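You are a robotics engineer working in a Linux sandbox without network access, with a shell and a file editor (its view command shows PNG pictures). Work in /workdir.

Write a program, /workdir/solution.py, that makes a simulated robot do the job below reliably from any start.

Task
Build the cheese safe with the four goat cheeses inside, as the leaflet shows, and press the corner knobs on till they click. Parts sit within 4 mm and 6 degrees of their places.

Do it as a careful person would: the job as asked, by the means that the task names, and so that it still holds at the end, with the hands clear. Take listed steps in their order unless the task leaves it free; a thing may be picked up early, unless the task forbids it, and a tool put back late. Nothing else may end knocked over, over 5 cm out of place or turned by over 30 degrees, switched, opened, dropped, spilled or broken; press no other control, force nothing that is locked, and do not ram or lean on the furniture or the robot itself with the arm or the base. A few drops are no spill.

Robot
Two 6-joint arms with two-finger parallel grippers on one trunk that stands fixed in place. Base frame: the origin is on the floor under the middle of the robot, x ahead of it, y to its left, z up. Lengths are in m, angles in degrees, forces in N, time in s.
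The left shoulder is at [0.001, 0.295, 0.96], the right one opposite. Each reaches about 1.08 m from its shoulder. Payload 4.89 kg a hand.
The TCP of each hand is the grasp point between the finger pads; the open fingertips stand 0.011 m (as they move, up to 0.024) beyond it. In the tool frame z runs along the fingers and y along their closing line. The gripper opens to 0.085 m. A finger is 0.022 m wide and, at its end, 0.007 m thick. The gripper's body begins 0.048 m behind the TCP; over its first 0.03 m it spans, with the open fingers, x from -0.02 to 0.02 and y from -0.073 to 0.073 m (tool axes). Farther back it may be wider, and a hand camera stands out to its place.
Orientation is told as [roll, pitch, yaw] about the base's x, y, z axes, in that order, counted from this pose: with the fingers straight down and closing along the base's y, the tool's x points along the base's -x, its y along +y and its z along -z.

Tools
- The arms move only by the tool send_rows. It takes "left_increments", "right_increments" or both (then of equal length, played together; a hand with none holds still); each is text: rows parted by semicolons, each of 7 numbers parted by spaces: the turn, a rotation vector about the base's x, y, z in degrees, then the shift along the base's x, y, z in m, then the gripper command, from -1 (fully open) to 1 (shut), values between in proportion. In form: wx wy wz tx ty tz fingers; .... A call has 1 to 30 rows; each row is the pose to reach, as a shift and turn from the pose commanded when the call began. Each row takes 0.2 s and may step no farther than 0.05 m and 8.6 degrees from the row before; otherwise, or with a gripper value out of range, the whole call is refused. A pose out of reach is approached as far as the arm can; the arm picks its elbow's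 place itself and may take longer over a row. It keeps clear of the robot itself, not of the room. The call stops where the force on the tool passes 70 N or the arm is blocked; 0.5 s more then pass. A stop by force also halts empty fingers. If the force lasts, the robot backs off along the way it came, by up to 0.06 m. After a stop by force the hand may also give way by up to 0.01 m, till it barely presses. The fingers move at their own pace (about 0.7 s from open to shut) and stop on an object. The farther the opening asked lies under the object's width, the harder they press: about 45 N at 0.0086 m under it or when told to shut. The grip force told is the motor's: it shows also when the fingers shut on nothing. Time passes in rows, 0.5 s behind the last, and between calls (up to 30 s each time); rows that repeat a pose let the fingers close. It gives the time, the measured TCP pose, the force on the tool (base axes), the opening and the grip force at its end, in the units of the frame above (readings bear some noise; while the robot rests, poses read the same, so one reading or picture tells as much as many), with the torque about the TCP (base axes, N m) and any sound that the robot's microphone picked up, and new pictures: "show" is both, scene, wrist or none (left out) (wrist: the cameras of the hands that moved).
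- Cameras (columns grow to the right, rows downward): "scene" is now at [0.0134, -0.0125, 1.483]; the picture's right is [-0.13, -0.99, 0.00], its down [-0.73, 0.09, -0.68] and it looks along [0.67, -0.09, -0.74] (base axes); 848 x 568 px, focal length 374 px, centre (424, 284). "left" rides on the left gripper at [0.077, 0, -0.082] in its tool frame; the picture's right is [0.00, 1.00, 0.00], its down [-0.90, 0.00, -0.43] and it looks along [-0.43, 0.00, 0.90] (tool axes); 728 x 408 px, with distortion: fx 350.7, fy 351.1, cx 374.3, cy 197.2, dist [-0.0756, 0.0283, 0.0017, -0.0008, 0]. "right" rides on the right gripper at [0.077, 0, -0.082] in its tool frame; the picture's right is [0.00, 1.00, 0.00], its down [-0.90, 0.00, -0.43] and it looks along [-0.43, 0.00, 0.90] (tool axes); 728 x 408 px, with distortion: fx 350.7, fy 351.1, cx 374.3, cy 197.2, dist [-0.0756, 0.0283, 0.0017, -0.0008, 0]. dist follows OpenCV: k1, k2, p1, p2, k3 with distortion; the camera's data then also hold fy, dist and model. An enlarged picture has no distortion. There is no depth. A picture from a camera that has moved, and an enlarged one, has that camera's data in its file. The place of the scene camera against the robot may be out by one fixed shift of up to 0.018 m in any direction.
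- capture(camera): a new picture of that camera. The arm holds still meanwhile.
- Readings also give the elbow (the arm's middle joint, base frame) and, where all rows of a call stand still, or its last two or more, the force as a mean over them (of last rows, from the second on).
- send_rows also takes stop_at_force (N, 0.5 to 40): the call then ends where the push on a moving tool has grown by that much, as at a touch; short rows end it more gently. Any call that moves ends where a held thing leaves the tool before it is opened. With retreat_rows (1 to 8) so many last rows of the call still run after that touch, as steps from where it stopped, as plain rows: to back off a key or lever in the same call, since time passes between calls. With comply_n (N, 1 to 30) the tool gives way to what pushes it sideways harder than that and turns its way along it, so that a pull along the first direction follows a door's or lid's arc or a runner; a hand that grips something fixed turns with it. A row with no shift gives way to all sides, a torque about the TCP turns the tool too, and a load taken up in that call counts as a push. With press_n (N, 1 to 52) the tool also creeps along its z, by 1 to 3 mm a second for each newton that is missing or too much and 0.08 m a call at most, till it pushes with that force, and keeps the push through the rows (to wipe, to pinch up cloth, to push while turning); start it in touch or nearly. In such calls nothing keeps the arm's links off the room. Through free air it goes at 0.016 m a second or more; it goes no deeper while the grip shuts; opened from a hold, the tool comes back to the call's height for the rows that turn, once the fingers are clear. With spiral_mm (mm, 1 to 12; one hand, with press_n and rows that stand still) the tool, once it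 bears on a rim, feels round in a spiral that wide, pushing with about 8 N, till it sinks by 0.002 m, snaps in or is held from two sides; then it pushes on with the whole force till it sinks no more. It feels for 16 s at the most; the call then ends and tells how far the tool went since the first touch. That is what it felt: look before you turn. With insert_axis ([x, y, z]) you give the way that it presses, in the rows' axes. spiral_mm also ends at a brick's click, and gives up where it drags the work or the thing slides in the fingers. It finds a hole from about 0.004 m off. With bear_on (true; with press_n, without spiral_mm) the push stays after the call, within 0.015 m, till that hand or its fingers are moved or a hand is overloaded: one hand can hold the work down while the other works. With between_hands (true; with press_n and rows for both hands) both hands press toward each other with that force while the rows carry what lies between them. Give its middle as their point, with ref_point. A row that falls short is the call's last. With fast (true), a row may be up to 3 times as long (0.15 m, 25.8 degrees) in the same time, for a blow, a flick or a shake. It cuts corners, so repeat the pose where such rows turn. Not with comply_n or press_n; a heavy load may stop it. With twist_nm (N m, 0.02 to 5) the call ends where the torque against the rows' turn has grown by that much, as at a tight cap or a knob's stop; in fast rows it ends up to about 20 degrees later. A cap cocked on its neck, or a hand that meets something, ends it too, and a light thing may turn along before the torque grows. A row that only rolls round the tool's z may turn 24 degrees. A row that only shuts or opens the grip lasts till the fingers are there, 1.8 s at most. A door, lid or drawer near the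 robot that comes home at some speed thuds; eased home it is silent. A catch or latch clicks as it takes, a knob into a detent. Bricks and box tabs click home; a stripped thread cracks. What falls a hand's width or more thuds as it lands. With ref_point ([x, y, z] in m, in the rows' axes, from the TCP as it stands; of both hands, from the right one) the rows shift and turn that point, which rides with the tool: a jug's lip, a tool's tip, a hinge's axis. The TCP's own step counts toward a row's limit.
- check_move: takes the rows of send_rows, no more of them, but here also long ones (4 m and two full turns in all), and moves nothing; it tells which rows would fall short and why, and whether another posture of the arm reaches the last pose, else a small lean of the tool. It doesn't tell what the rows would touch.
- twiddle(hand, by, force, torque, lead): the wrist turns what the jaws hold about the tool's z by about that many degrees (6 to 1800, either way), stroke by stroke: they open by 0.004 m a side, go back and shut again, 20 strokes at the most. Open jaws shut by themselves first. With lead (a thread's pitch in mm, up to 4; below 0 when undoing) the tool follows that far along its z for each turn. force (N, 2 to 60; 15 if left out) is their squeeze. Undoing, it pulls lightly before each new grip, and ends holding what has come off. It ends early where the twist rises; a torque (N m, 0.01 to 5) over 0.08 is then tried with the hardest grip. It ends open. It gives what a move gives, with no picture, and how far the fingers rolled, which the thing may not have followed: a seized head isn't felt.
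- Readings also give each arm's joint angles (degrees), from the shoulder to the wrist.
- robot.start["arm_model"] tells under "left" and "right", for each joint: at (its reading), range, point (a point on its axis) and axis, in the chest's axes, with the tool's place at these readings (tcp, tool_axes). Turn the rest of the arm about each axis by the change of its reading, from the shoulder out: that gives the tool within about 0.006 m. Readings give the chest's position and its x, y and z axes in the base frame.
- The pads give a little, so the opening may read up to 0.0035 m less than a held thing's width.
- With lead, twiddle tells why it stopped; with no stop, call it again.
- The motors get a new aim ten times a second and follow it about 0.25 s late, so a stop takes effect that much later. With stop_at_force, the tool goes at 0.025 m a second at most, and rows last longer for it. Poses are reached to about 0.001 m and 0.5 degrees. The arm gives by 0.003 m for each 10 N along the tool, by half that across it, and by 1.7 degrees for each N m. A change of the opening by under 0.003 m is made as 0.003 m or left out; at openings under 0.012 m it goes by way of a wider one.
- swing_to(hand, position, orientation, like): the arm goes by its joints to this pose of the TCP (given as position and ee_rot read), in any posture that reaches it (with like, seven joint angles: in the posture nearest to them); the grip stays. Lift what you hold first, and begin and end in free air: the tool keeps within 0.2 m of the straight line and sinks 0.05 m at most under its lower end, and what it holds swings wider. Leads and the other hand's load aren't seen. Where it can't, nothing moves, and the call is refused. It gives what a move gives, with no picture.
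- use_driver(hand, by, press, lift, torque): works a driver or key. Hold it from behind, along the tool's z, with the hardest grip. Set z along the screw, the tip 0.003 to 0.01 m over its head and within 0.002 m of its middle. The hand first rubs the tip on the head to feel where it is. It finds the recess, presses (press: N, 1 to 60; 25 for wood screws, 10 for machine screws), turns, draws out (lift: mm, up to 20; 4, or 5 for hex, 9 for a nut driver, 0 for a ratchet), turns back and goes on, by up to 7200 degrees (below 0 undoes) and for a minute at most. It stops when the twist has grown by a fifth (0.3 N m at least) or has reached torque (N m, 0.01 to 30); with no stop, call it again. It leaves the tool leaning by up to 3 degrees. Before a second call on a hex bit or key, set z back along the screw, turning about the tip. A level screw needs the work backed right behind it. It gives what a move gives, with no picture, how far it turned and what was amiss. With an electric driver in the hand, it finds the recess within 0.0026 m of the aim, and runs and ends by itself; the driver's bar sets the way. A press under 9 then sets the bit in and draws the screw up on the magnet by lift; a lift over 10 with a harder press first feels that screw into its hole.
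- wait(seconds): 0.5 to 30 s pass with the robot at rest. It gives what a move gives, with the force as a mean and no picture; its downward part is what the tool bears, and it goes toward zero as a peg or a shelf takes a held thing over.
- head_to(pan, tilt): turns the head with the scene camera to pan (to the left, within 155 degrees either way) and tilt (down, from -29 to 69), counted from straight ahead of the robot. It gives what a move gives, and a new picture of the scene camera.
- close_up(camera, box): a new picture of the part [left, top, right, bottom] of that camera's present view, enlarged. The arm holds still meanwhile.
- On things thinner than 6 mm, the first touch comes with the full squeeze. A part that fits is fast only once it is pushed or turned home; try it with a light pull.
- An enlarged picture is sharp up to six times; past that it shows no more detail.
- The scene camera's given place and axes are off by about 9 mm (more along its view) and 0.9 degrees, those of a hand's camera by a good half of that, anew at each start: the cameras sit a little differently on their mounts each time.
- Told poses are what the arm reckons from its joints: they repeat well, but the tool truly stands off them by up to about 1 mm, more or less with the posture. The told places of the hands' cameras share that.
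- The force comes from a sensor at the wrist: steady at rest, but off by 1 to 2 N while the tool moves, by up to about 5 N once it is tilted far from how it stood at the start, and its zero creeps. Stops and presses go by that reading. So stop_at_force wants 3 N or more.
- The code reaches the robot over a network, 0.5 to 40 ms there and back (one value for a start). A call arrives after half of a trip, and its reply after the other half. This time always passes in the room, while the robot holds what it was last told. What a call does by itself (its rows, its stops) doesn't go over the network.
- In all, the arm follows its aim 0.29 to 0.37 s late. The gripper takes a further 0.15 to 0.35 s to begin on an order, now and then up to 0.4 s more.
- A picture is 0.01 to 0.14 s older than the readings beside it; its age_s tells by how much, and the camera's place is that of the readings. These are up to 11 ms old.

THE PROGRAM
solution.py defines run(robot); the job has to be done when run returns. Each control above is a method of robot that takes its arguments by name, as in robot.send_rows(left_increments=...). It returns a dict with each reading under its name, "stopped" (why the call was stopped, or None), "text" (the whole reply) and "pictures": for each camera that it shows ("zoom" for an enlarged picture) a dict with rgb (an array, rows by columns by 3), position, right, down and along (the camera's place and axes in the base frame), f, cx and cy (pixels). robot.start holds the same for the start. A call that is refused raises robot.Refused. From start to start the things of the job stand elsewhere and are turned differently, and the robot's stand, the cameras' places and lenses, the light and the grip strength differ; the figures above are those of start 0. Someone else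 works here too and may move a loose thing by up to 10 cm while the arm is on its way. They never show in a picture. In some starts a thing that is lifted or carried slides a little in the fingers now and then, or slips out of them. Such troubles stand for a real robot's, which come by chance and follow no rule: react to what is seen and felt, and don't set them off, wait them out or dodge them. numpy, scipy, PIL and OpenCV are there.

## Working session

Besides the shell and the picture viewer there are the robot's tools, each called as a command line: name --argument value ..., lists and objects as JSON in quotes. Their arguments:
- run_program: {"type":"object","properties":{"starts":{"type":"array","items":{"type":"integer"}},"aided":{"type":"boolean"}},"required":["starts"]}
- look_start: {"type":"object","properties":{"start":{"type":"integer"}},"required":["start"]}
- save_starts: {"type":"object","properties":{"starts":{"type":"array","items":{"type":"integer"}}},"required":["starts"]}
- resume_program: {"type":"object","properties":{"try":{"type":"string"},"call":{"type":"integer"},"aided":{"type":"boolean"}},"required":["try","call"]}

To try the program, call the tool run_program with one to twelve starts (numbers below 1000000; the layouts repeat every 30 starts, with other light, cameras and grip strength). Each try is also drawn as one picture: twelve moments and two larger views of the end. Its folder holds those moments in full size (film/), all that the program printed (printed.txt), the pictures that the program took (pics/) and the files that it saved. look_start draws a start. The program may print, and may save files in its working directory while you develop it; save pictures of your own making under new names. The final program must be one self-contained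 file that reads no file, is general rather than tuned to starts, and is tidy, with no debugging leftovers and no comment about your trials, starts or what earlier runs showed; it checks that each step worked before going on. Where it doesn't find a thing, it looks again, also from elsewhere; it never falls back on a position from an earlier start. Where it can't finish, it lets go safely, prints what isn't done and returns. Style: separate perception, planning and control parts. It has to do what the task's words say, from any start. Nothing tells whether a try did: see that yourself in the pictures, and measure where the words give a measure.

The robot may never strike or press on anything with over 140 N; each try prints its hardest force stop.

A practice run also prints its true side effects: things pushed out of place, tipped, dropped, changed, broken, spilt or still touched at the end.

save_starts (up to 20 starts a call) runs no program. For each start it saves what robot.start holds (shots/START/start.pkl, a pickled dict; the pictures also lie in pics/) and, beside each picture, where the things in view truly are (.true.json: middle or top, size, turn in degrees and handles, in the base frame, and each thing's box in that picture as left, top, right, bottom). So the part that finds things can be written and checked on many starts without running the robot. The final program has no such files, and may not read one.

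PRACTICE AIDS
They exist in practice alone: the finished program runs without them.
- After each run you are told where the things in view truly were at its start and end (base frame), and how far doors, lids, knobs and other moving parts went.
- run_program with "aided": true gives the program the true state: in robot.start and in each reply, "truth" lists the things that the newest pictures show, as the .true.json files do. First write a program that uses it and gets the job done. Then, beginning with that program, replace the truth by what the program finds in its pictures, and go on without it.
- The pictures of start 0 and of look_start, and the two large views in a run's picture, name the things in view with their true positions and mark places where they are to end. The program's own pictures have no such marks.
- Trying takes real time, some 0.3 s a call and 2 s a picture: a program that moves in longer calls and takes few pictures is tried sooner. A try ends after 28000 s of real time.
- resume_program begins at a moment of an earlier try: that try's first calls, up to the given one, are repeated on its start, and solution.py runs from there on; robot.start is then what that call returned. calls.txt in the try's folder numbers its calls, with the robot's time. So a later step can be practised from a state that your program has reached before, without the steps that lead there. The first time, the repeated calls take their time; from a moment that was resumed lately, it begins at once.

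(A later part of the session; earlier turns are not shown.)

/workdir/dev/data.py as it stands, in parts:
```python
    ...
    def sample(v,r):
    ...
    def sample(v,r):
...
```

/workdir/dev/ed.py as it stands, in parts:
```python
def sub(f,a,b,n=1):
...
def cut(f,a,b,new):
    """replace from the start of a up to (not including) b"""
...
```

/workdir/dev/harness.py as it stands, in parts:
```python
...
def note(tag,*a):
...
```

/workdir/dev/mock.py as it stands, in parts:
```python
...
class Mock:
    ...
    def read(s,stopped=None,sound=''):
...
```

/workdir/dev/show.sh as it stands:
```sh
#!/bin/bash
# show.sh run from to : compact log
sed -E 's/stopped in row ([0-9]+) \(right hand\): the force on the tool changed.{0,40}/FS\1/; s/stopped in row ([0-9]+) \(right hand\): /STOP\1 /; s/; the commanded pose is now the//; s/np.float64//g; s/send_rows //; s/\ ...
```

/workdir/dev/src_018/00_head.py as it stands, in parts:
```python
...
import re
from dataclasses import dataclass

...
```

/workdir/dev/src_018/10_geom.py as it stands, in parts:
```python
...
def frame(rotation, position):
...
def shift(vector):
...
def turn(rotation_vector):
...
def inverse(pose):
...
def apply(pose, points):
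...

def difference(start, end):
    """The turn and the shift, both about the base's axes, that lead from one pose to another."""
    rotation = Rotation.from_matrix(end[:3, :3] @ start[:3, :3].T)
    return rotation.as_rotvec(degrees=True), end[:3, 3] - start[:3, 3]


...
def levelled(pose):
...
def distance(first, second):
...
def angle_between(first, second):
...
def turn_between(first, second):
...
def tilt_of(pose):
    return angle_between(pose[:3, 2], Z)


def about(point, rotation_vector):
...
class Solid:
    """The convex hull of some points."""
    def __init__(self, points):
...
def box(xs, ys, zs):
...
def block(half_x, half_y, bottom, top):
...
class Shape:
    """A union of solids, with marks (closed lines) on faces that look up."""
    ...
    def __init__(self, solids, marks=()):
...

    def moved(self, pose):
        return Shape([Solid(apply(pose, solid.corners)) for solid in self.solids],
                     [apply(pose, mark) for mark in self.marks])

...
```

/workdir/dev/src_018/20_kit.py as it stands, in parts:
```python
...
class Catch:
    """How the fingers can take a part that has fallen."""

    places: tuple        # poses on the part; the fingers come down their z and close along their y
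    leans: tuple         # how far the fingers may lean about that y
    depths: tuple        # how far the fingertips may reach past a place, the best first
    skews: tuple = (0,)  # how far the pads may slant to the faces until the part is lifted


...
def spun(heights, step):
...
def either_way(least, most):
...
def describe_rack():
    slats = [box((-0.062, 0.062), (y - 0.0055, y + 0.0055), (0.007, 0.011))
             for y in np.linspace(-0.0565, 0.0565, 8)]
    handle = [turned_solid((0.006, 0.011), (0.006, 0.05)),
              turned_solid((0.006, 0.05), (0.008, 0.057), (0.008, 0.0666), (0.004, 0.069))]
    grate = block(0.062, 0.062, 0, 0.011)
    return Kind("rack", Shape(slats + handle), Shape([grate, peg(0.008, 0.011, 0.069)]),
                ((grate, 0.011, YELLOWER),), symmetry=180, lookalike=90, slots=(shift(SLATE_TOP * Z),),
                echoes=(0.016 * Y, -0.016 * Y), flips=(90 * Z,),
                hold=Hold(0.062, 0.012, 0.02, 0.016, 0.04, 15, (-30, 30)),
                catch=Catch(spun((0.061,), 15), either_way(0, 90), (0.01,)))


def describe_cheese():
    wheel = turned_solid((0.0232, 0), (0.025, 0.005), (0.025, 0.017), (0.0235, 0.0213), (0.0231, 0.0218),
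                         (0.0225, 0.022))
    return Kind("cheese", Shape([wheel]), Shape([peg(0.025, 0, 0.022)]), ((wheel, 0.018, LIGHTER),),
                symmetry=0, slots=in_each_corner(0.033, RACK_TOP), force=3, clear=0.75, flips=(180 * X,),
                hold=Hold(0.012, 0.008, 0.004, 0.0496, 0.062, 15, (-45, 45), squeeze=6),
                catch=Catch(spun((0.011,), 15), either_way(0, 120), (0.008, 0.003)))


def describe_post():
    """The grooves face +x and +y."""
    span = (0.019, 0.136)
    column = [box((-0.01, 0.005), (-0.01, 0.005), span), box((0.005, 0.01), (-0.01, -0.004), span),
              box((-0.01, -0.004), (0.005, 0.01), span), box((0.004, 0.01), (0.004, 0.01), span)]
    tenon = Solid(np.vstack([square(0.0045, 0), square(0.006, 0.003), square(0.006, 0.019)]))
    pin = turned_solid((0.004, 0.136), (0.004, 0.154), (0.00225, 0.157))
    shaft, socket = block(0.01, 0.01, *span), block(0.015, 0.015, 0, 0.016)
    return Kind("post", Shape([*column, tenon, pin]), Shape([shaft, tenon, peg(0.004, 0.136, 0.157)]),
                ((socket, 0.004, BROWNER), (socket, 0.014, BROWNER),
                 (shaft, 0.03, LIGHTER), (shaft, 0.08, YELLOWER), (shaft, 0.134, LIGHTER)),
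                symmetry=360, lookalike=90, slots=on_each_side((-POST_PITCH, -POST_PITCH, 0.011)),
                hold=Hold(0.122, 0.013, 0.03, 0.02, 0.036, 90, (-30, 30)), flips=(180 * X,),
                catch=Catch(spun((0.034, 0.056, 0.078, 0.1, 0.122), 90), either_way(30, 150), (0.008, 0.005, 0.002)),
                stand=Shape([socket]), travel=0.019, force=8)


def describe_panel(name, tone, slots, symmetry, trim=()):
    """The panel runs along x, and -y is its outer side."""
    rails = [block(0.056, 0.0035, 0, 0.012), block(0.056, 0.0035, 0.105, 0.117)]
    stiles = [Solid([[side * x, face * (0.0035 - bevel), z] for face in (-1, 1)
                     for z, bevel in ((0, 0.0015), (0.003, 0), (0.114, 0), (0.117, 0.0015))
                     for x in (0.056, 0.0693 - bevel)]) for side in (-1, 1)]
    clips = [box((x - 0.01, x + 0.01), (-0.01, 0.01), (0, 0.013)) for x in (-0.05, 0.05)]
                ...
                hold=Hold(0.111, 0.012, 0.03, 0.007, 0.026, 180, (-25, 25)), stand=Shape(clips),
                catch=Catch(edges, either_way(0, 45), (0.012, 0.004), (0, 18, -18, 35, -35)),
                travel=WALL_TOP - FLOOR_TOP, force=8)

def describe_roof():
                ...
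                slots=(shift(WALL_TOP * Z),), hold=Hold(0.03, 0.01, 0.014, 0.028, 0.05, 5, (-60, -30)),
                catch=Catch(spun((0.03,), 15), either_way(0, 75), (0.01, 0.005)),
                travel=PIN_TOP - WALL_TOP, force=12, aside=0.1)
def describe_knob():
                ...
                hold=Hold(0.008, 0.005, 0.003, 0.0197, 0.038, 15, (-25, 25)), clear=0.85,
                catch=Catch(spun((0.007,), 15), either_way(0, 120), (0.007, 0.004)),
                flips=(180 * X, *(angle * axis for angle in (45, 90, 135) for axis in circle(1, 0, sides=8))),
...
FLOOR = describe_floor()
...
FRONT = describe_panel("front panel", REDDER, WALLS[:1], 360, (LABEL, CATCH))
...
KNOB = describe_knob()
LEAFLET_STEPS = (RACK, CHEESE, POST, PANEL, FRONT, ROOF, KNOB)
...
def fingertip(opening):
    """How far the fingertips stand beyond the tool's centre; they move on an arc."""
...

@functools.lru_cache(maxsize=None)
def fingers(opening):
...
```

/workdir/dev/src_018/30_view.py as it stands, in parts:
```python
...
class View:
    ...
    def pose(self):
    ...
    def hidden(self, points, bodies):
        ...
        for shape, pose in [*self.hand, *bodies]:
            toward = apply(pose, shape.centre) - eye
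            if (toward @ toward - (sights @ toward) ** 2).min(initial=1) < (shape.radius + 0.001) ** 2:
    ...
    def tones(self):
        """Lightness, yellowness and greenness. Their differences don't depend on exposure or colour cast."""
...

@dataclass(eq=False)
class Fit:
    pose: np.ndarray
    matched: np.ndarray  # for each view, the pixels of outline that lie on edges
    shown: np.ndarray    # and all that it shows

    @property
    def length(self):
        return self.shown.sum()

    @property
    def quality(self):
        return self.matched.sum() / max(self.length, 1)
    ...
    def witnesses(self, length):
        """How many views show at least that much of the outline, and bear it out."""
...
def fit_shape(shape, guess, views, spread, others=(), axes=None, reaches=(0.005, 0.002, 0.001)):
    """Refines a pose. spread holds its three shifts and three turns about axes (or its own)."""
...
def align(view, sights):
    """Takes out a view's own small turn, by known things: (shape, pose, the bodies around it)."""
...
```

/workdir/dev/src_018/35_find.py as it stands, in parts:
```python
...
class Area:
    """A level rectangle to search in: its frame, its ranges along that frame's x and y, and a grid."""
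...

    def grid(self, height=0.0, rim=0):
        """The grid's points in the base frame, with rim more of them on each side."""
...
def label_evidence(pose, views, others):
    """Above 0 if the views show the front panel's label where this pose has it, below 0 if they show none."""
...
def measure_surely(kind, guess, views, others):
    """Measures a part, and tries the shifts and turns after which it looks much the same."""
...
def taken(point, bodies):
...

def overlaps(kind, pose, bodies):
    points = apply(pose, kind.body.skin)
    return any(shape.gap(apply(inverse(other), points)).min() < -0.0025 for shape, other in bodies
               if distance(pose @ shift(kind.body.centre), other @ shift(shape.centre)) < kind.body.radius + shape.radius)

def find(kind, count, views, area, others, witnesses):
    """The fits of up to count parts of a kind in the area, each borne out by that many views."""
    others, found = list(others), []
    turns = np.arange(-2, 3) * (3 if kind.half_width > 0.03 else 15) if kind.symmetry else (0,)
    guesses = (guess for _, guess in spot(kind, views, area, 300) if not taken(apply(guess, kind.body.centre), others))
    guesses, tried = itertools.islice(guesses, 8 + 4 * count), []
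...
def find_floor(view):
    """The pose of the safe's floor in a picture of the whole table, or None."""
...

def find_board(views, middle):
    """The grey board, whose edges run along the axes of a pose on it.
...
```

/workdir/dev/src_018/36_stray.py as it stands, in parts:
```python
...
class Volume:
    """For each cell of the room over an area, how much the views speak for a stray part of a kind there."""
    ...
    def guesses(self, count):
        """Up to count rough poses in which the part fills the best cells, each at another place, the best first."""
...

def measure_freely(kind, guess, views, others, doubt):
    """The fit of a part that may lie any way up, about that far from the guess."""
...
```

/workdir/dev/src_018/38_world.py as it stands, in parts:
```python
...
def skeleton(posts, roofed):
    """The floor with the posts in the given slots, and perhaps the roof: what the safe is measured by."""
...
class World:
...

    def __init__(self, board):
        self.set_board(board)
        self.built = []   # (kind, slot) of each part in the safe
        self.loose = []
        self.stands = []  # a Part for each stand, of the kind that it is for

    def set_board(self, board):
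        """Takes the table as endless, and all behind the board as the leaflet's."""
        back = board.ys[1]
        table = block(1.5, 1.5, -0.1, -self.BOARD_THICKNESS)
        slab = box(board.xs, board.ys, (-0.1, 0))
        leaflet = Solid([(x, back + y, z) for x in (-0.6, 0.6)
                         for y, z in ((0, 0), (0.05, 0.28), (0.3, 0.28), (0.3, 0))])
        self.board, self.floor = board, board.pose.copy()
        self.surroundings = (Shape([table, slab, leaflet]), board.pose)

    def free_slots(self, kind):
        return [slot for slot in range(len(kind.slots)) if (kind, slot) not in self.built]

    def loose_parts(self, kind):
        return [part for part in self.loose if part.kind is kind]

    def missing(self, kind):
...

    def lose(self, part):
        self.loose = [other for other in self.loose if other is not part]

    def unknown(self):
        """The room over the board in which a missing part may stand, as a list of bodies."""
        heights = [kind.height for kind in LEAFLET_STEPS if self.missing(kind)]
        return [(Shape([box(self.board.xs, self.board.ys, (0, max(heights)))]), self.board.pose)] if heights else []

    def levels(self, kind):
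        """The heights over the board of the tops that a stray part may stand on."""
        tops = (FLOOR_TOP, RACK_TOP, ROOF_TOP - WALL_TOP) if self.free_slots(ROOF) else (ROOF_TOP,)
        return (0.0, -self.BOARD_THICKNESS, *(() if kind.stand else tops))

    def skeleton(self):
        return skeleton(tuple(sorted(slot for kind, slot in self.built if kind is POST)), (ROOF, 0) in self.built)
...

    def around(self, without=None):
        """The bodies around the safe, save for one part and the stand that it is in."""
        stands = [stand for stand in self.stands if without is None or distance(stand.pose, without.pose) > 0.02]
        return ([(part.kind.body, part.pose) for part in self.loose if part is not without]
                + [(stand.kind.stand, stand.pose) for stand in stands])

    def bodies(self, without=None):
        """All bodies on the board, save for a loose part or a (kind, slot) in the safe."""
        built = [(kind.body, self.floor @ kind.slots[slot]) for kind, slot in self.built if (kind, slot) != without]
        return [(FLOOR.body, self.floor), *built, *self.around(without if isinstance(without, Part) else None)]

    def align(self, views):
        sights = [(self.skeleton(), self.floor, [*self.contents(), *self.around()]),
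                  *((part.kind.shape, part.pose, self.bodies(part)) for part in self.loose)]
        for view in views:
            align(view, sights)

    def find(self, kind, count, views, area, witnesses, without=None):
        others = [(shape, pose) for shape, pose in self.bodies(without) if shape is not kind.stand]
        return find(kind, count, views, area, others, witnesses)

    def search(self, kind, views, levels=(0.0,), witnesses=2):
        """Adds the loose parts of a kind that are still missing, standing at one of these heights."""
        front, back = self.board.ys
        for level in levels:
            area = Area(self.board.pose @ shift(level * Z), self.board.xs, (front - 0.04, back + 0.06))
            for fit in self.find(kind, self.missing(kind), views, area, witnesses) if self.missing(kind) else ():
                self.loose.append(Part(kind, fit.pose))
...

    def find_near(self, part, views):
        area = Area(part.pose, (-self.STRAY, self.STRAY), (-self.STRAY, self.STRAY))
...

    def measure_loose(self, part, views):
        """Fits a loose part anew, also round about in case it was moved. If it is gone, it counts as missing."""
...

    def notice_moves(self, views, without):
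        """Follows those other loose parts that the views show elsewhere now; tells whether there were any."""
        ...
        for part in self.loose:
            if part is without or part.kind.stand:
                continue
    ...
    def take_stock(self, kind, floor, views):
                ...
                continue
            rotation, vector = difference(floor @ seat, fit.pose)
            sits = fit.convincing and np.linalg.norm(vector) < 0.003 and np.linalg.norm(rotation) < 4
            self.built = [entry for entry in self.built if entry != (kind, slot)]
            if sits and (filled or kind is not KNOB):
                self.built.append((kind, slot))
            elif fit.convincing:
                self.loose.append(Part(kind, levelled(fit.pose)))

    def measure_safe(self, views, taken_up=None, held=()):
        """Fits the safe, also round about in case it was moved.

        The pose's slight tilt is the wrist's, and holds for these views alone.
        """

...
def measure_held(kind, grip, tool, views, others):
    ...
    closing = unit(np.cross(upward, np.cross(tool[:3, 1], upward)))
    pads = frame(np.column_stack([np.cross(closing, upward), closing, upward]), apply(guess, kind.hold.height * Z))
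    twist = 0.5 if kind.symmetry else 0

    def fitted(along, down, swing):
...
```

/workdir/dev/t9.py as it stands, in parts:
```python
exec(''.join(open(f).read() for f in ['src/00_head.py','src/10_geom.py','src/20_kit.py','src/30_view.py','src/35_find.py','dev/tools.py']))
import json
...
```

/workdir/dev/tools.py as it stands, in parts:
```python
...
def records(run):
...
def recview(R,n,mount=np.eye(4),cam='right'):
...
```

```bash
cd /workdir; dev/show.sh 013_start335 133 200 170 | grep -v -E "job|option" | head -110
```

```text
   #133 293.5 n16  [0.867, -0.3173, 1.0439] [0.1, 0.1, 45.6] F [-0.2, -0.4, 0.0] w 0.0069 42.4  
 held gauze panel q 0.90/1200 vs grip (-0.0 0.5 -0.4 mm; 0.1 -0.3 0.1) err(0.3 -0.1 3.9; yaw -0.3 tilt 0)
 safe q 0.94/1187 err(0.4 1.6 -0.3; yaw -0.3 tilt 0) part vs seat (-0.5 0.4 148.6 mm; 0.2 -0.0 0.1)
   #135 300.7 n5 f8 [0.8676, -0.3172, 0.8993] [0.0, 0.0, 45.6] F [-0.6, 0.1, 1.3] w 0.0069 42.5 FS5
  gap gauze panel (0, 0) 0.004
   #136 302.3 n2 f18 [0.8677, -0.3173, 0.8993] [0.0, 0.0, 45.6] F [-0.3, -0.1, 1.9] w 0.0069 42.2 FS2
  pressed gauze panel 0.004
   #137 306.2 n16  [0.867, -0.3171, 1.044] [0.1, 0.1, 45.6] F [-0.1, -0.3, 0.0] w 0.0069 42.8  
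 held gauze panel q 0.92/1203 vs grip (0.1 0.0 -0.2 mm; 0.0 -0.0 0.0) err(0.5 0.1 2.7; yaw -0.3 tilt 0)
 safe q 0.95/1305 err(0.2 1.3 -0.4; yaw -0.3 tilt 0) part vs seat (-0.1 0.5 148.6 mm; 0.2 -0.1 0.1)
   #139 313.4 n5 f8 [0.8676, -0.317, 0.8992] [0.0, 0.1, 45.6] F [-0.1, -0.7, 2.3] w 0.0069 42.1 FS5
  gap gauze panel (0, 0) 0.0038
   #140 315.0 n2 f18 [0.8677, -0.3171, 0.8992] [0.0, 0.0, 45.6] F [-0.4, -0.6, 2.1] w 0.0069 42.6 FS2
  pressed gauze panel 0.0038
   #141 318.9 n16  [0.8669, -0.317, 1.0448] [0.1, 0.1, 45.6] F [-0.5, -0.3, 0.2] w 0.0069 42.4  
 held gauze panel q 0.91/1206 vs grip (-0.0 -0.1 -0.3 mm; -0.0 0.0 -0.0) err(0.5 0.2 3.2; yaw -0.3 tilt 0)
 safe q 0.93/1284 err(0.3 1.5 -0.3; yaw -0.3 tilt 0) part vs seat (-0.3 0.5 148.9 mm; 0.2 -0.0 0.0)
   #143 326.1 n5 f8 [0.8675, -0.3169, 0.8993] [0.1, 0.1, 45.6] F [-0.4, -0.7, 1.6] w 0.0069 42.8 FS5
  gap gauze panel (0, 0) 0.0034
   #144 327.6 n2 f18 [0.8677, -0.3171, 0.8992] [0.0, 0.1, 45.6] F [-0.2, -1.0, 2.2] w 0.0069 42.7 FS2
  pressed gauze panel 0.0033
   #145 331.6 n16  [0.8673, -0.3165, 1.045] [0.1, 0.1, 45.6] F [0.0, -0.9, 0.3] w 0.0069 42.3  
   #146 336.4 n17  [0.5104, -0.0565, 0.8898] [0.0, 0.0, 45.6] F [0.2, -0.3, 0.5] w 0.0069 42.2  
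   #147 338.5 n2 f8 [0.5109, -0.0562, 0.8693] [0.0, 0.1, 45.6] F [-0.3, -0.5, 2.7] w 0.0069 42.6 FS2
  gap gauze panel (0, 0) 0.0029
   #148 340.4 n4  [0.5104, -0.0561, 0.9219] [0.0, 0.1, 45.6] F [-0.1, -0.7, 0.5] w 0.0261 0.1  
  mishap the gauze panel doesn't go in
   #149 342.9 n9  [0.7751, -0.2748, 1.0408] [0.1, 0.1, 15.9] F [-0.2, -0.1, 0.7] w 0.0851 0.1  
 placed gauze panel 1 q 0.86/915 (0.1 0.2 0.9 mm; -0.0 0.1 -0.1) err(-0.2 -0.8 -0.9; yaw 179.8 tilt 0)
 placed gauze panel 2 q 0.89/756 (0.2 0.2 0.6 mm; 0.0 0.1 -0.2) err(-0.5 0.5 -0.7; yaw 179.8 tilt 0)
== call 150 t 343 cpu 54 built 11
   #151 346.5 n9  [0.5098, -0.0562, 0.9188] [-0.5, 0.0, 45.4] F [0.0, -0.5, 0.9] w 0.0264 0.1  
 loose gauze panel q 0.94/1449 (0.5 -0.0 0.1 mm; 0.0 0.0 0.0) err(1.0 0.5 -0.1; yaw -0.3 tilt 0)
   #153 349.5 n2 f4 [0.5099, -0.056, 0.866] [-0.4, 0.0, 45.4] F [0.0, -0.2, 0.8] w 0.0264 0.1  
   #154 351.0 n1  [0.51, -0.056, 0.866] [0.0, 0.3, 45.5] F [0.0, -0.5, 1.3] w 0.0069 42.4  
   #155 356.2 n20  [0.8668, -0.3167, 1.0448] [0.2, 0.3, 45.9] F [0.0, -0.4, 1.0] w 0.0069 41.9  
 held gauze panel q 0.94/1198 vs grip (-0.3 -0.1 0.1 mm; -0.2 0.2 0.1) err(1.0 -0.0 -0.2; yaw -0.0 tilt 0)
 safe q 0.94/1189 err(0.2 1.5 -0.4; yaw -0.3 tilt 0) part vs seat (-0.1 0.1 149.6 mm; -0.0 0.2 0.3)
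   #157 363.5 n5 f8 [0.8672, -0.3175, 0.8958] [0.2, 0.3, 45.9] F [-0.4, -0.1, 1.8] w 0.0069 42.7 FS5
  gap gauze panel (0, 0) 0.0006
   #158 365.6 n4  [0.8669, -0.3174, 0.9488] [0.2, 0.3, 45.9] F [-0.6, -0.5, 0.7] w 0.0261 0.0  
 placed gauze panel 0 q 0.82/1252 (0.0 -0.3 0.8 mm; -0.2 -0.0 0.1) err(-0.0 0.4 -0.8; yaw -0.3 tilt 0)
 placed gauze panel 1 q 0.90/598 (1.0 -0.4 0.2 mm; 0.0 -0.0 0.2) err(-0.1 -0.5 -0.8; yaw 179.7 tilt 0)
 placed gauze panel 2 q 0.97/1457 (-0.2 0.1 1.3 mm; -0.4 0.4 -0.3) err(-0.2 0.3 -0.9; yaw 179.7 tilt 0)
== call 159 t 366 cpu 56 built 12
   #160 370.1 n10  [0.5907, -0.1339, 0.9182] [0.2, -0.2, 45.8] F [-0.1, -0.8, 1.2] w 0.0261 0.0  
  found front panel 0 0.7703 1599.5777 1
 loose front panel q 0.77/1599 (0.0 0.1 0.1 mm; 0.0 0.0 0.0) err(0.5 5.2 -0.6; yaw -0.2 tilt 0)
   #162 373.4 n2 f4 [0.5906, -0.1338, 0.865] [0.2, -0.2, 45.8] F [-0.4, -0.4, 1.5] w 0.0261 0.1  
   #163 374.9 n1  [0.5906, -0.1338, 0.865] [0.1, -0.2, 45.8] F [-0.4, -0.5, 1.6] w 0.0069 41.9  
   #164 381.1 n24  [0.7611, -0.3186, 1.0442] [-0.2, -0.1, -44.4] F [-0.5, -0.1, 0.2] w 0.0069 42.1  
 held front panel q 0.92/1288 vs grip (-0.3 -0.2 0.0 mm; -0.2 0.0 -0.0) err(0.7 5.8 -0.3; yaw -0.4 tilt 0)
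 safe q 0.90/831 err(-0.2 0.6 -0.4; yaw -0.2 tilt 0) part vs seat (-0.4 -0.8 149.5 mm; -0.4 0.1 -0.2)
   #166 388.4 n5 f8 [0.7616, -0.3188, 0.8951] [0.1, -0.4, -44.4] F [0.0, -0.4, 1.7] w 0.0069 42.0 FS5
  gap front panel (0, 0) 0.0004
   #167 390.3 n4  [0.7607, -0.3187, 0.9483] [0.1, -0.4, -44.4] F [-0.7, -0.5, 0.1] w 0.0261 0.1  
 placed front panel 0 q 0.72/1208 (-0.2 -0.1 0.3 mm; -0.2 -0.0 -0.7) err(0.5 5.4 -0.5; yaw -0.2 tilt 0)
== call 168 t 390 cpu 59 built 13
   #169 396.9 n18  [1.049, -0.4786, 0.8251] [-0.4, 39.9, -164.4] F [-0.1, -1.6, 1.9] w 0.0502 0.1  
 loose roof q 0.99/1474 (-0.5 -1.5 0.5 mm; 0.0 0.0 0.0) err(0.5 -0.9 0.4; yaw -0.2 tilt 0)
   #171 399.8 n2 f4 [1.0825, -0.4694, 0.7829] [-0.3, 40.1, -164.3] F [0.5, -1.8, 2.3] w 0.0502 0.2  
   #172 401.4 n1  [1.0825, -0.4697, 0.7831] [0.0, 40.1, -164.2] F [0.4, -2.1, 2.4] w 0.0277 43.3  
   #173 406.4 n17  [0.7084, -0.2941, 0.9618] [0.0, 40.0, -164.2] F [0.8, -2.1, 0.2] w 0.0277 43.0  
 held roof q 0.96/1691 vs grip (-0.6 -1.9 -2.1 mm; 0.4 -0.5 1.6) err(0.2 -0.6 0.0; yaw 0.4 tilt 0)
 safe q 0.84/455 err(-0.3 -0.1 -0.2; yaw -0.0 tilt 0) part vs seat (-51.0 -87.9 30.3 mm; 0.3 -0.4 1.4)
   #175 407.8 n3  [0.8062, -0.2664, 0.9624] [-0.2, 39.5, -165.8] F [0.6, -2.4, 0.5] w 0.0277 42.5  
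   #176 410.4 n2 f12 [0.8067, -0.2662, 0.933] [-0.2, 40.2, -165.9] F [-0.1, -1.7, 3.1] w 0.0277 43.1 FS2
  gap roof (0, 0) 0.0014
   #177 412.3 n4  [0.7721, -0.2751, 0.9753] [-0.5, 39.7, -166.0] F [0.3, -1.5, 2.1] w 0.0505 0.1  
 placed roof 0 q 0.99/1332 (-0.1 -0.1 0.4 mm; 0.1 0.0 0.0) err(0.6 -0.3 -0.2; yaw -0.0 tilt 0)
== call 178 t 412 cpu 62 built 14
   #179 419.6 n20  [0.6342, -0.2384, 0.8245] [0.2, -4.9, -59.1] F [-0.5, 0.0, 1.0] w 0.0383 0.0  
 loose knob q 0.98/144 (1.0 -0.3 0.0 mm; 0.0 0.0 0.0) err(56.2 0.7 0.1; yaw -0.3 tilt 0)
   #181 422.6 n2 f4 [0.6366, -0.243, 0.7697] [0.2, -5.0, -59.2] F [-0.5, -0.4, 1.2] w 0.0383 0.1  
   #182 424.1 n1  [0.6366, -0.243, 0.7697] [0.2, -5.0, -59.2] F [-0.2, -0.6, 1.1] w 0.0195 43.1  
   #183 428.1 n14  [0.8105, -0.1563, 0.9493] [0.2, -5.0, -59.2] F [-0.4, -0.3, 1.2] w 0.0195 42.6  
 held knob q 1.00/111 vs grip (0.6 0.1 -0.1 mm; -0.0 -0.0 0.0) err(121.4 184.6 178.9; yaw -0.2 tilt 0)
 safe q 0.87/2534 err(0.3 0.4 0.1; yaw -0.3 tilt 0) part vs seat (-0.6 0.1 22.0 mm; 0.2 -0.2 0.1)
   #185 430.4 n2 f12 [0.8116, -0.1571, 0.9274] [0.2, -5.1, -59.2] F [-0.6, -1.0, 0.6] w 0.0195 43.1 FS2snap']
  gap knob (0, 0) 0.0001
   #186 432.3 n4  [0.8085, -0.153, 0.9833] [0.2, -5.1, -59.2] F [0.0, -0.4, 0.4] w 0.0383 0.1  
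 placed knob 3 q 1.00/93 (0.0 -0.1 0.1 mm; -0.0 -0.0 0.0) err(121.2 183.8 158.0; yaw -0.3 tilt 0)
== call 187 t 432 cpu 66 built 15
   #188 437.6 n9  [0.6735, -0.1978, 0.8251] [-0.2, -4.8, -29.4] F [-0.3, -0.4, 1.0] w 0.0383 0.1  
 loose knob q 1.00/144 (0.5 -0.1 -0.0 mm; 0.0 0.0 0.0) err(56.0 60.9 0.2; yaw -0.3 tilt 0)
   #190 440.6 n2 f4 [0.6788, -0.2003, 0.7705] [-0.1, -5.0, -29.1] F [-0.4, -0.1, 1.4] w 0.0383 0.0  
   #191 442.1 n1  [0.6787, -0.2003, 0.7705] [-0.1, -5.0, -29.1] F [-0.4, -0.6, 1.3] w 0.0195 42.2  
   #192 446.9 n16  [0.9182, -0.2633, 0.9503] [-0.1, -5.1, -29.1] F [-0.6, 0.0, 1.2] w 0.0195 42.6  
 held knob q 1.00/114 vs grip (0.8 0.4 0.1 mm; 0.0 -0.0 -0.0) err(273.2 182.9 179.6; yaw -0.1 tilt 0)
 safe q 0.97/763 err(0.8 1.0 0.3; yaw -0.1 tilt 0) part vs seat (1.1 -0.8 22.2 mm; -0.1 -0.0 0.0)
   #194 449.3 n2 f12 [0.9185, -0.2624, 0.928] [-0.1, -5.2, -29.1] F [-0.5, -1.2, 0.1] w 0.0195 42.8 FS2snap']
  gap knob (0, 0) -0.0001
   #195 451.2 n4  [0.9136, -0.2593, 0.9833] [-0.1, -5.2, -29.1] F [0.0, -0.3, 1.3] w 0.0383 0.0  
 placed knob 2 q 1.00/144 (-0.2 -0.4 -0.2 mm; 0.0 -0.0 0.0) err(272.1 184.5 157.7; yaw -0.3 tilt 0)
 placed knob 3 q 0.00/0 (0.0 0.0 0.0 mm; -0.0 -0.0 -0.0) err(122.1 184.5 157.7; yaw -0.3 tilt 0)
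== call 196 t 451 cpu 69 built 16
   #197 457.2 n12  [0.6404, -0.1624, 0.8243] [-0.1, 0.2, -29.2] F [-0.7, 0.1, 1.1] w 0.0383 0.1  
 loose knob q 1.00/141 (0.9 0.0 0.0 mm; 0.0 0.0 0.0) err(1.2 61.1 0.1; yaw -0.3 tilt 0)
   #199 460.2 n2 f4 [0.6401, -0.1634, 0.7698] [-0.1, 0.1, -29.2] F [-0.8, -0.3, 1.0] w 0.0383 0.1  
   #200 461.7 n1  [0.6401, -0.1635, 0.7697] [-0.1, 0.1, -29.2] F [-0.8, -0.4, 1.1] w 0.0195 42.5  
```

```bash
cd /workdir; cat > /tmp/e1.py <<'EOF'
exec(open('/workdir/dev/ed.py').read())
# ---- kit
sub('20_kit.py','''    places: tuple        # poses on the part; the fingers come down their z and close along their y
''','''    opening: float       # the opening to come with
    places: tuple        # poses on the part; the fingers come down their z and close along their y
''')
sub('20_kit.py','Catch(spun((0.061,), 15)','Catch(0.03, spun((0.061,), 15)')
sub('20_kit.py','Catch(spun((0.011,), 15), either_way(0, 120), (0.008, 0.003))','Catch(0.06, spun((0.011,), 15), either_way(0, 90), (0.008, 0.003))')
sub('20_kit.py','''                catch=Catch(spun((0.034, 0.056, 0.078, 0.1, 0.122), 90), either_way(30, 150), (0.008, 0.005, 0.002)),
''','''                catch=Catch(0.032, spun(np.linspace(0.034, 0.122, 5), 90), either_way(30, 150), (0.008, 0.005, 0.002)),
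''')
sub('20_kit.py','Catch(edges, either_way(0, 45), (0.012, 0.004), (0, 18, -18, 35, -35))','Catch(0.022, edges, either_way(0, 45), (0.012, 0.007, 0.003), (0, 18, -18, 35, -35))')
sub('20_kit.py','Catch(spun((0.03,), 15)','Catch(0.042, spun((0.03,), 15)')
sub('20_kit.py','Catch(spun((0.007,), 15), either_way(0, 120), (0.007, 0.004))','Catch(0.032, spun((0.007,), 15), either_way(0, 120), (0.007, 0.0035))')
# ---- board
cut('35_find.py','def find_board(',None,'''def grey_span(views, pose, reach, sides):
    """Where along the pose's y the grey board ends on each side, and the lesser step in tone there."""
    grid = Area(pose, sides, (-reach, reach), 0.004).grid()
    masks = [view.sample(view.uncovered, grid) for view in views]
    layers = [view.sample(view.tones[..., 1], grid) for view in views]
    seen = sum(masks) > 0.5
    yellow = sum(layer * mask for layer, mask in zip(layers, masks)) / (sum(masks) + 1e-6)
    profile = np.array([np.percentile(row[shown], 15) if shown.sum() > 10 else np.nan
                        for row, shown in zip(yellow, seen)])
    rise = ndimage.uniform_filter1d(np.nan_to_num(profile[4:] - profile[:-4]), 3)
    across = apply(inverse(pose), grid[2:-2, 0])[:, 1]
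    low, high = np.argmax(-rise * (across < -0.06)), np.argmax(rise * (across > 0.06))
    return (across[low], across[high]), min(-rise[low], rise[high])


def find_board(views, middle):
    """The grey board, whose edges run along the axes of a pose on it.

    Its x runs along its length, and its front, at -y, is the long side toward the robot.
    """
    poses = [middle @ turn(angle * Z) for angle in (0, 90, 180, 270)]
    spans = [(*grey_span(views, pose, 0.32, (-0.3, 0.3)), pose) for pose in poses if pose[:2, 1] @ pose[:2, 3] > 0]
    (front, back), _, pose = max(spans, key=lambda span: span[1])
    ends = grey_span(views, pose @ turn(-90 * Z), 0.65, (-back, -front))[0]
    note("board", [round(float(span[1]), 2) for span in spans], front, back, ends)
    return Area(pose, ends, (front, back))
''')
EOF
python /tmp/e1.py; cat > /tmp/t1.py <<'EOF'
exec(open('/workdir/dev/data.py').read())
for run in sorted(os.path.basename(p) for p in glob.glob('/workdir/runs/01[23]_start*'))[::2]:
    R,c=records(run); n=min(c); s=c[n]
    vs=[recview(R,i,s['mount']) for i,e in enumerate(R[:n+1]) if e[0]=='capture' and e[1]['camera']=='right']
    b=find_board(vs,s['floor']); a=NOTES[-1]
    i=[i for i,e in enumerate(R) if e[0]=='capture' and e[1]['camera']=='scene'][0]
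    v=recview(R,i,cam='scene'); F=find_floor(v); b2=find_board([v],F)
    print(run,len(vs),a[1],np.round([*b.xs,*b.ys],3),'old',np.round(s['board'][2],3),'| scene',NOTES[-1][1],np.round([*b2.xs,*b2.ys],3),round(turn_between(b.pose,b2.pose),1),flush=True)
EOF
export OMP_NUM_THREADS=1 OPENBLAS_NUM_THREADS=1; time python /tmp/t1.py
```

```text
012_start322 7 [0.43, 0.08] [-0.442  0.438 -0.144  0.184] old [-0.144  0.184] | scene [0.05, 0.34] [-0.45   0.446 -0.152  0.188] 0.4
012_start324 7 [0.38, 0.04] [-0.438  0.442 -0.144  0.184] old [-0.144  0.184] | scene [0.04, 0.29] [-0.446  0.454 -0.148  0.184] 0.2
012_start326 7 [0.43, 0.04] [-0.438  0.438 -0.144  0.184] old [-0.144  0.184] | scene [0.05, 0.36] [-0.446  0.438 -0.152  0.188] 0.0
012_start328 7 [0.43, 0.06] [-0.438  0.438 -0.144  0.184] old [-0.144  0.184] | scene [0.03, 0.4] [-0.446  0.438 -0.152  0.184] 0.7
012_start330 7 [0.44, 0.06] [-0.438  0.442 -0.144  0.184] old [-0.144  0.184] | scene [0.05, 0.42] [-0.446  0.434 -0.152  0.188] 0.6
012_start332 7 [0.42, 0.07] [-0.438  0.442 -0.144  0.184] old [-0.144  0.184] | scene [0.04, 0.35] [-0.45   0.45  -0.152  0.184] 0.8
013_start334 7 [0.43, 0.09] [-0.438  0.438 -0.144  0.184] old [-0.144  0.184] | scene [0.02, 0.36] [-0.45   0.446 -0.148  0.184] 0.2
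013_start336 7 [0.42, 0.04] [-0.438  0.442 -0.144  0.184] old [-0.144  0.184] | scene [0.04, 0.36] [-0.45   0.43  -0.152  0.188] 1.0
013_start338 7 [0.45, 0.08] [-0.442  0.442 -0.144  0.184] old [-0.144  0.184] | scene [0.04, 0.37] [-0.454  0.45  -0.152  0.188] 0.4
013_start340 7 [0.42, 0.06] [-0.438  0.438 -0.144  0.184] old [-0.144  0.184] | scene [0.03, 0.33] [-0.446  0.438 -0.148  0.184] 0.0
013_start342 7 [0.44, 0.05] [-0.442  0.438 -0.144  0.184] old [-0.144  0.184] | scene [0.04, 0.39] [-0.45   0.454 -0.152  0.184] 0.1
013_start344 7 [0.43, 0.08] [-0.438  0.438 -0.144  0.184] old [-0.144  0.184] | scene [0.04, 0.36] [-0.45   0.446 -0.148  0.184] 0.0
real	0m11.276s
user	0m9.870s
sys	0m0.664s
```

```bash
cd /workdir; cat > /tmp/e2.py <<'EOF'
exec(open('/workdir/dev/ed.py').read())
# ---- geometry
sub('10_geom.py','''def difference(start, end):''','''def apply_each(poses, points):
    return points @ poses[..., :3, :3].swapaxes(-1, -2) + poses[..., None, :3, 3]


def difference(start, end):''')
sub('10_geom.py','''    return angle_between(pose[:3, 2], Z)
''','''    return np.degrees(np.arccos(pose[..., 2, 2].clip(-1, 1)))
''')
sub('10_geom.py','''    def moved(self, pose):''','''    def middle(self, pose):
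        return apply(pose, self.centre)

    def moved(self, pose):''')
sub('35_find.py','''               if distance(pose @ shift(kind.body.centre), other @ shift(shape.centre)) < kind.body.radius + shape.radius)''',
'''               if np.linalg.norm(kind.body.middle(pose) - shape.middle(other)) < kind.body.radius + shape.radius)''')
sub('35_find.py','taken(apply(guess, kind.body.centre), others)','taken(kind.body.middle(guess), others)')
sub('30_view.py','toward = apply(pose, shape.centre) - eye','toward = shape.middle(pose) - eye')
# ---- strays
cut('36_stray.py','def measure_freely(',None,'''def settled(kind, pose):
    """A round part's pose with its y level, and quite upright if it is nearly so."""
    if kind.symmetry:
        return pose
    tilt = tilt_of(pose) * (tilt_of(pose) * kind.shape.radius > 0.17)
    heading = np.degrees(np.arctan2(pose[1, 2], pose[0, 2])) * (tilt > 0)
    return shift(kind.shape.middle(pose)) @ turn(heading * Z) @ turn(tilt * Y) @ shift(-kind.shape.centre)


def measure_freely(kind, guess, views, others, doubt):
    """The fit of a part that may lie any way up, about that far from the guess."""
    swing = np.degrees(doubt / kind.shape.radius)
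    reaches = [reach for reach in (0.008, 0.005, 0.003, 0.0015, 0.001) if reach <= 2 * doubt]
    return fit_shape(kind.shape, guess, views, (doubt, doubt, doubt, swing, swing, swing if kind.symmetry else 0),
                     others, axes=guess @ shift(kind.shape.centre), reaches=reaches)


def measure_stray(kind, guess, views, others, origin):
    """Fits a fallen part in each way that it may be turned.

    Of equal fits, that wins which is more upright, or has its foot nearer the origin that it fell from.
    """

    def merit(fit):
        habit = -0.2 * distance(fit.pose, origin) if kind.stand else 0.03 * fit.pose[2, 2]
        return fit.quality + habit + 0.1 * (kind is FRONT and label_evidence(fit.pose, views, others))

    best = measure_freely(kind, guess, views, others, 0.004)
    for _ in range(2):
        starts = [*(about(kind.shape.centre, flip) for flip in kind.flips), *map(shift, kind.echoes)]
        best = max([best, *(measure_freely(kind, best.pose @ start, views, others, 0.003) for start in starts)],
                   key=merit)
    return best
''')
sub('20_kit.py','''flips=(180 * X,),
                catch=Catch(0.032, spun(np''','''flips=(180 * X, 90 * Z, 180 * Z, 270 * Z),
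                catch=Catch(0.032, spun(np''')
# ---- world
cut('38_world.py','@dataclass(eq=False)\nclass Part','@functools.lru_cache','''@dataclass(eq=False)
class Part:
    kind: Kind
    pose: np.ndarray
    views: tuple = ()  # once it has fallen: the views that show how it lies

    @property
    def middle(self):
        return self.kind.shape.middle(self.pose)


''')
cut('38_world.py','    def __init__(self, board):','    def free_slots','''    def __init__(self, board):
        self.set_board(board)
        self.built = []     # (kind, slot) of each part in the safe
        self.proud = set()  # the slots whose knobs may not be pressed home
        self.loose = []
        self.stands = []    # a Part for each stand, of the kind that it is for
        self.helper = []    # the bodies of the other arm while it holds a part
        self.palette = None
        self.last_seen = board.pose  # the pose of the part that was lost last

    def set_board(self, board):
        """Takes the table as endless, and all behind the board as the leaflet's."""
        back = board.ys[1]
        table = block(1.5, 1.5, -0.1, -self.BOARD_THICKNESS)
        slab = box(board.xs, board.ys, (-0.1, 0))
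        leaflet = Solid([(x, back + y, z) for x in (-0.6, 0.6)
                         for y, z in ((0, 0), (0.05, 0.28), (0.3, 0.28), (0.3, 0))])
        self.board, self.floor = board, board.pose.copy()
        self.ground, self.leaflet = (Shape([table, slab]), board.pose), (Shape([leaflet]), board.pose)

''')
cut('38_world.py','    def lose(self, part):','    def skeleton(self):','''    def lose(self, part):
        self.loose = [other for other in self.loose if other is not part]
        self.last_seen = part.pose

    def unknown(self):
        """The room over the board in which a missing part may stand, as a list of bodies."""
        heights = [kind.height for kind in LEAFLET_STEPS if self.missing(kind)]
        room = self.board.widened(0.1, 0)
        return [(Shape([box(room.xs, room.ys, (0, max(heights)))]), room.pose)] if heights else []

''')
cut('38_world.py','    def around(self, without=None):','    def align(self, views):','''    def around(self, without=None):
        """The bodies around the safe, save for one part and the stand that it is in."""
        stands = [stand for stand in self.stands if without is None or not self.stands_in(without, stand)]
        return ([(part.kind.body, part.pose) for part in self.loose if part is not without]
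                + [(stand.kind.stand, stand.pose) for stand in stands])

    @staticmethod
    def stands_in(part, stand):
        return part.kind is stand.kind and distance(part.pose, stand.pose) < 0.02 and tilt_of(part.pose) < 10

    def bodies(self, without=None):
        """All bodies on the board, save for a loose part or a (kind, slot) in the safe."""
        built = [(kind.body, self.floor @ kind.slots[slot]) for kind, slot in self.built if (kind, slot) != without]
        return [(FLOOR.body, self.floor), *built, *self.around(without if isinstance(without, Part) else None)]

    def scenery(self):
        """All that the cameras are known to show, as (sort, shape, pose)."""
        board, table = self.board, self.board.widened(0.13, 0.012)
        parts = [Part(FLOOR, self.floor), *self.loose,
                 *(Part(kind, self.floor @ kind.slots[slot]) for kind, slot in self.built)]
        return [("board", Shape([box(board.xs, board.ys, (-self.BOARD_THICKNESS, 0))]), board.pose),
                ("table", Shape([box(table.xs, table.ys, (-0.03, -self.BOARD_THICKNESS))]), board.pose),
                *(("stand", stand.kind.stand, stand.pose) for stand in self.stands),
                *(("gauze", part.kind.gauze, part.pose) for part in parts if part.kind.gauze),
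                *((part.kind, part.kind.shape, part.pose) for part in parts)]

''')
cut('38_world.py','    def search(self, kind','    def find_near','''    def search(self, kind, views):
        """Adds the parts of a kind that are still missing and stand on the board."""
        for fit in self.find(kind, self.missing(kind), views, self.board.widened(0.1, 0.05), 2):
            self.loose.append(Part(kind, fit.pose))
            if kind.stand:
                self.stands.append(Part(kind, fit.pose))

    def suspects(self, kind, views):
        """Where a missing part may lie by these views, the likeliest first."""
        area = self.board.widened(0.16, 0.07, pitch=0.004)
        if kind not in self.palette.chances:
            return [Part(kind, fit.pose) for fit in self.find(kind, 1, views, area, 1)]
        volume = Volume(kind, views, self.scenery(), self.palette, area, (-0.014, 0.22))
        fits = [measure_stray(kind, guess, views[-6:], self.bodies(), self.last_seen) for guess in volume.guesses(3)]
        note("suspects", fits, kind, self)
        return [Part(kind, fit.pose) for fit in fits if fit.quality > 0.45 and self.has_room(kind, fit.pose)]

    def has_room(self, kind, pose, without=None):
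        return not overlaps(kind, pose, [self.ground, *self.bodies(without)], 0.006)

    def measure_fallen(self, part, views, origin):
        """Fits a fallen part in these views and its earlier ones, and tells whether these bear it out."""
        kind, others = part.kind, [*self.bodies(part), *self.helper]
        part.views = (*part.views, *views)[-4:]
        rough = measure_stray(kind, part.pose, part.views, others, origin)
        fit = measure_freely(kind, rough.pose, views, others, 0.001)
        note("fallen", part, rough, fit, self)
        part.pose = settled(kind, fit.pose)
        return fit.convincing and fit.witnesses(40) == len(views) and self.has_room(kind, part.pose, part)

''')
cut('38_world.py','    def measure_loose(self','    def notice_moves','''    def measure_loose(self, part, view):
        """Fits a loose part anew, also round about in case it was moved. If it is gone, it counts as missing."""
        if part.views:
            return self.measure_fallen(part, [view], part.pose) or self.lose(part)
        fit = measure_surely(part.kind, part.pose, [view], self.bodies(part))
        if fit.quality < max(0.8, part.kind.clear):
            fit = max([fit, *self.find_near(part, [view])], key=lambda fit: fit.quality)
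        note("loose", part.kind.name, fit, part.pose)
        turned_round = part.kind is FRONT and turn_between(part.pose, fit.pose) > 60
        if not fit.convincing or fit.quality < part.kind.clear or turned_round:
            return self.lose(part)
        part.pose = fit.pose
        return True

''')
sub('38_world.py','if part is without or part.kind.stand:','if part is without or part.kind.stand or part.views:')
cut('38_world.py','            rotation, vector = difference(floor @ seat, fit.pose)','    def measure_safe','''            rotation, vector = difference(floor @ seat, fit.pose)
            if kind is KNOB and (vector[2] > 0.002 or not filled) and fit.convincing:
                self.proud.add(slot)
                vector[2] = 0
            self.built = [entry for entry in self.built if entry != (kind, slot)]
            if fit.convincing and np.linalg.norm(vector) < 0.003 and np.linalg.norm(rotation) < 4:
                self.built.append((kind, slot))
            elif fit.convincing:
                self.loose.append(Part(kind, levelled(fit.pose)))
            elif filled:
                self.last_seen = floor @ seat

''')
sub('38_world.py','''    pads = frame(np.column_stack([np.cross(closing, upward), closing, upward]), apply(guess, kind.hold.height * Z))
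''','''    pads = frame(np.column_stack([np.cross(closing, upward), closing, upward]),
                 apply(tool, (fingertip(kind.hold.width) - kind.hold.depth) * Z))
''')
sub('35_find.py','''    def grid(self, height=0.0, rim=0):''','''    def widened(self, along, across, **changes):
        return replace(self, xs=np.add(self.xs, (-along, along)), ys=np.add(self.ys, (-across, across)), **changes)

    def grid(self, height=0.0, rim=0):''')
sub('00_head.py','import dataclass','import dataclass, replace')
sub('35_find.py','def overlaps(kind, pose, bodies):','def overlaps(kind, pose, bodies, depth=0.0025):')
sub('35_find.py','.min() < -0.0025 for shape','.min() < -depth for shape')
sub('35_find.py','''    others, found = list(others), []
''','''    if count < 1:
        return []
    others, found = list(others), []
''')
EOF
python /tmp/e2.py; python - <<'EOF'
import pickle
st=pickle.load(open('/workdir/shots/0/start.pkl','rb'))
print(st['arm_model']['left']['range'], st['arm_model']['left']['at'])
EOF
```

```text
[[-170.0, 170.0], [-95.0, 112.0], [0.0, 0.0], [2.0, 164.0], [-66.0, 273.0], [-170.0, 170.0], [-175.0, 175.0]] [25.21, 17.59, 0.0, 82.02, 99.55, 90.06, 25.28]
```

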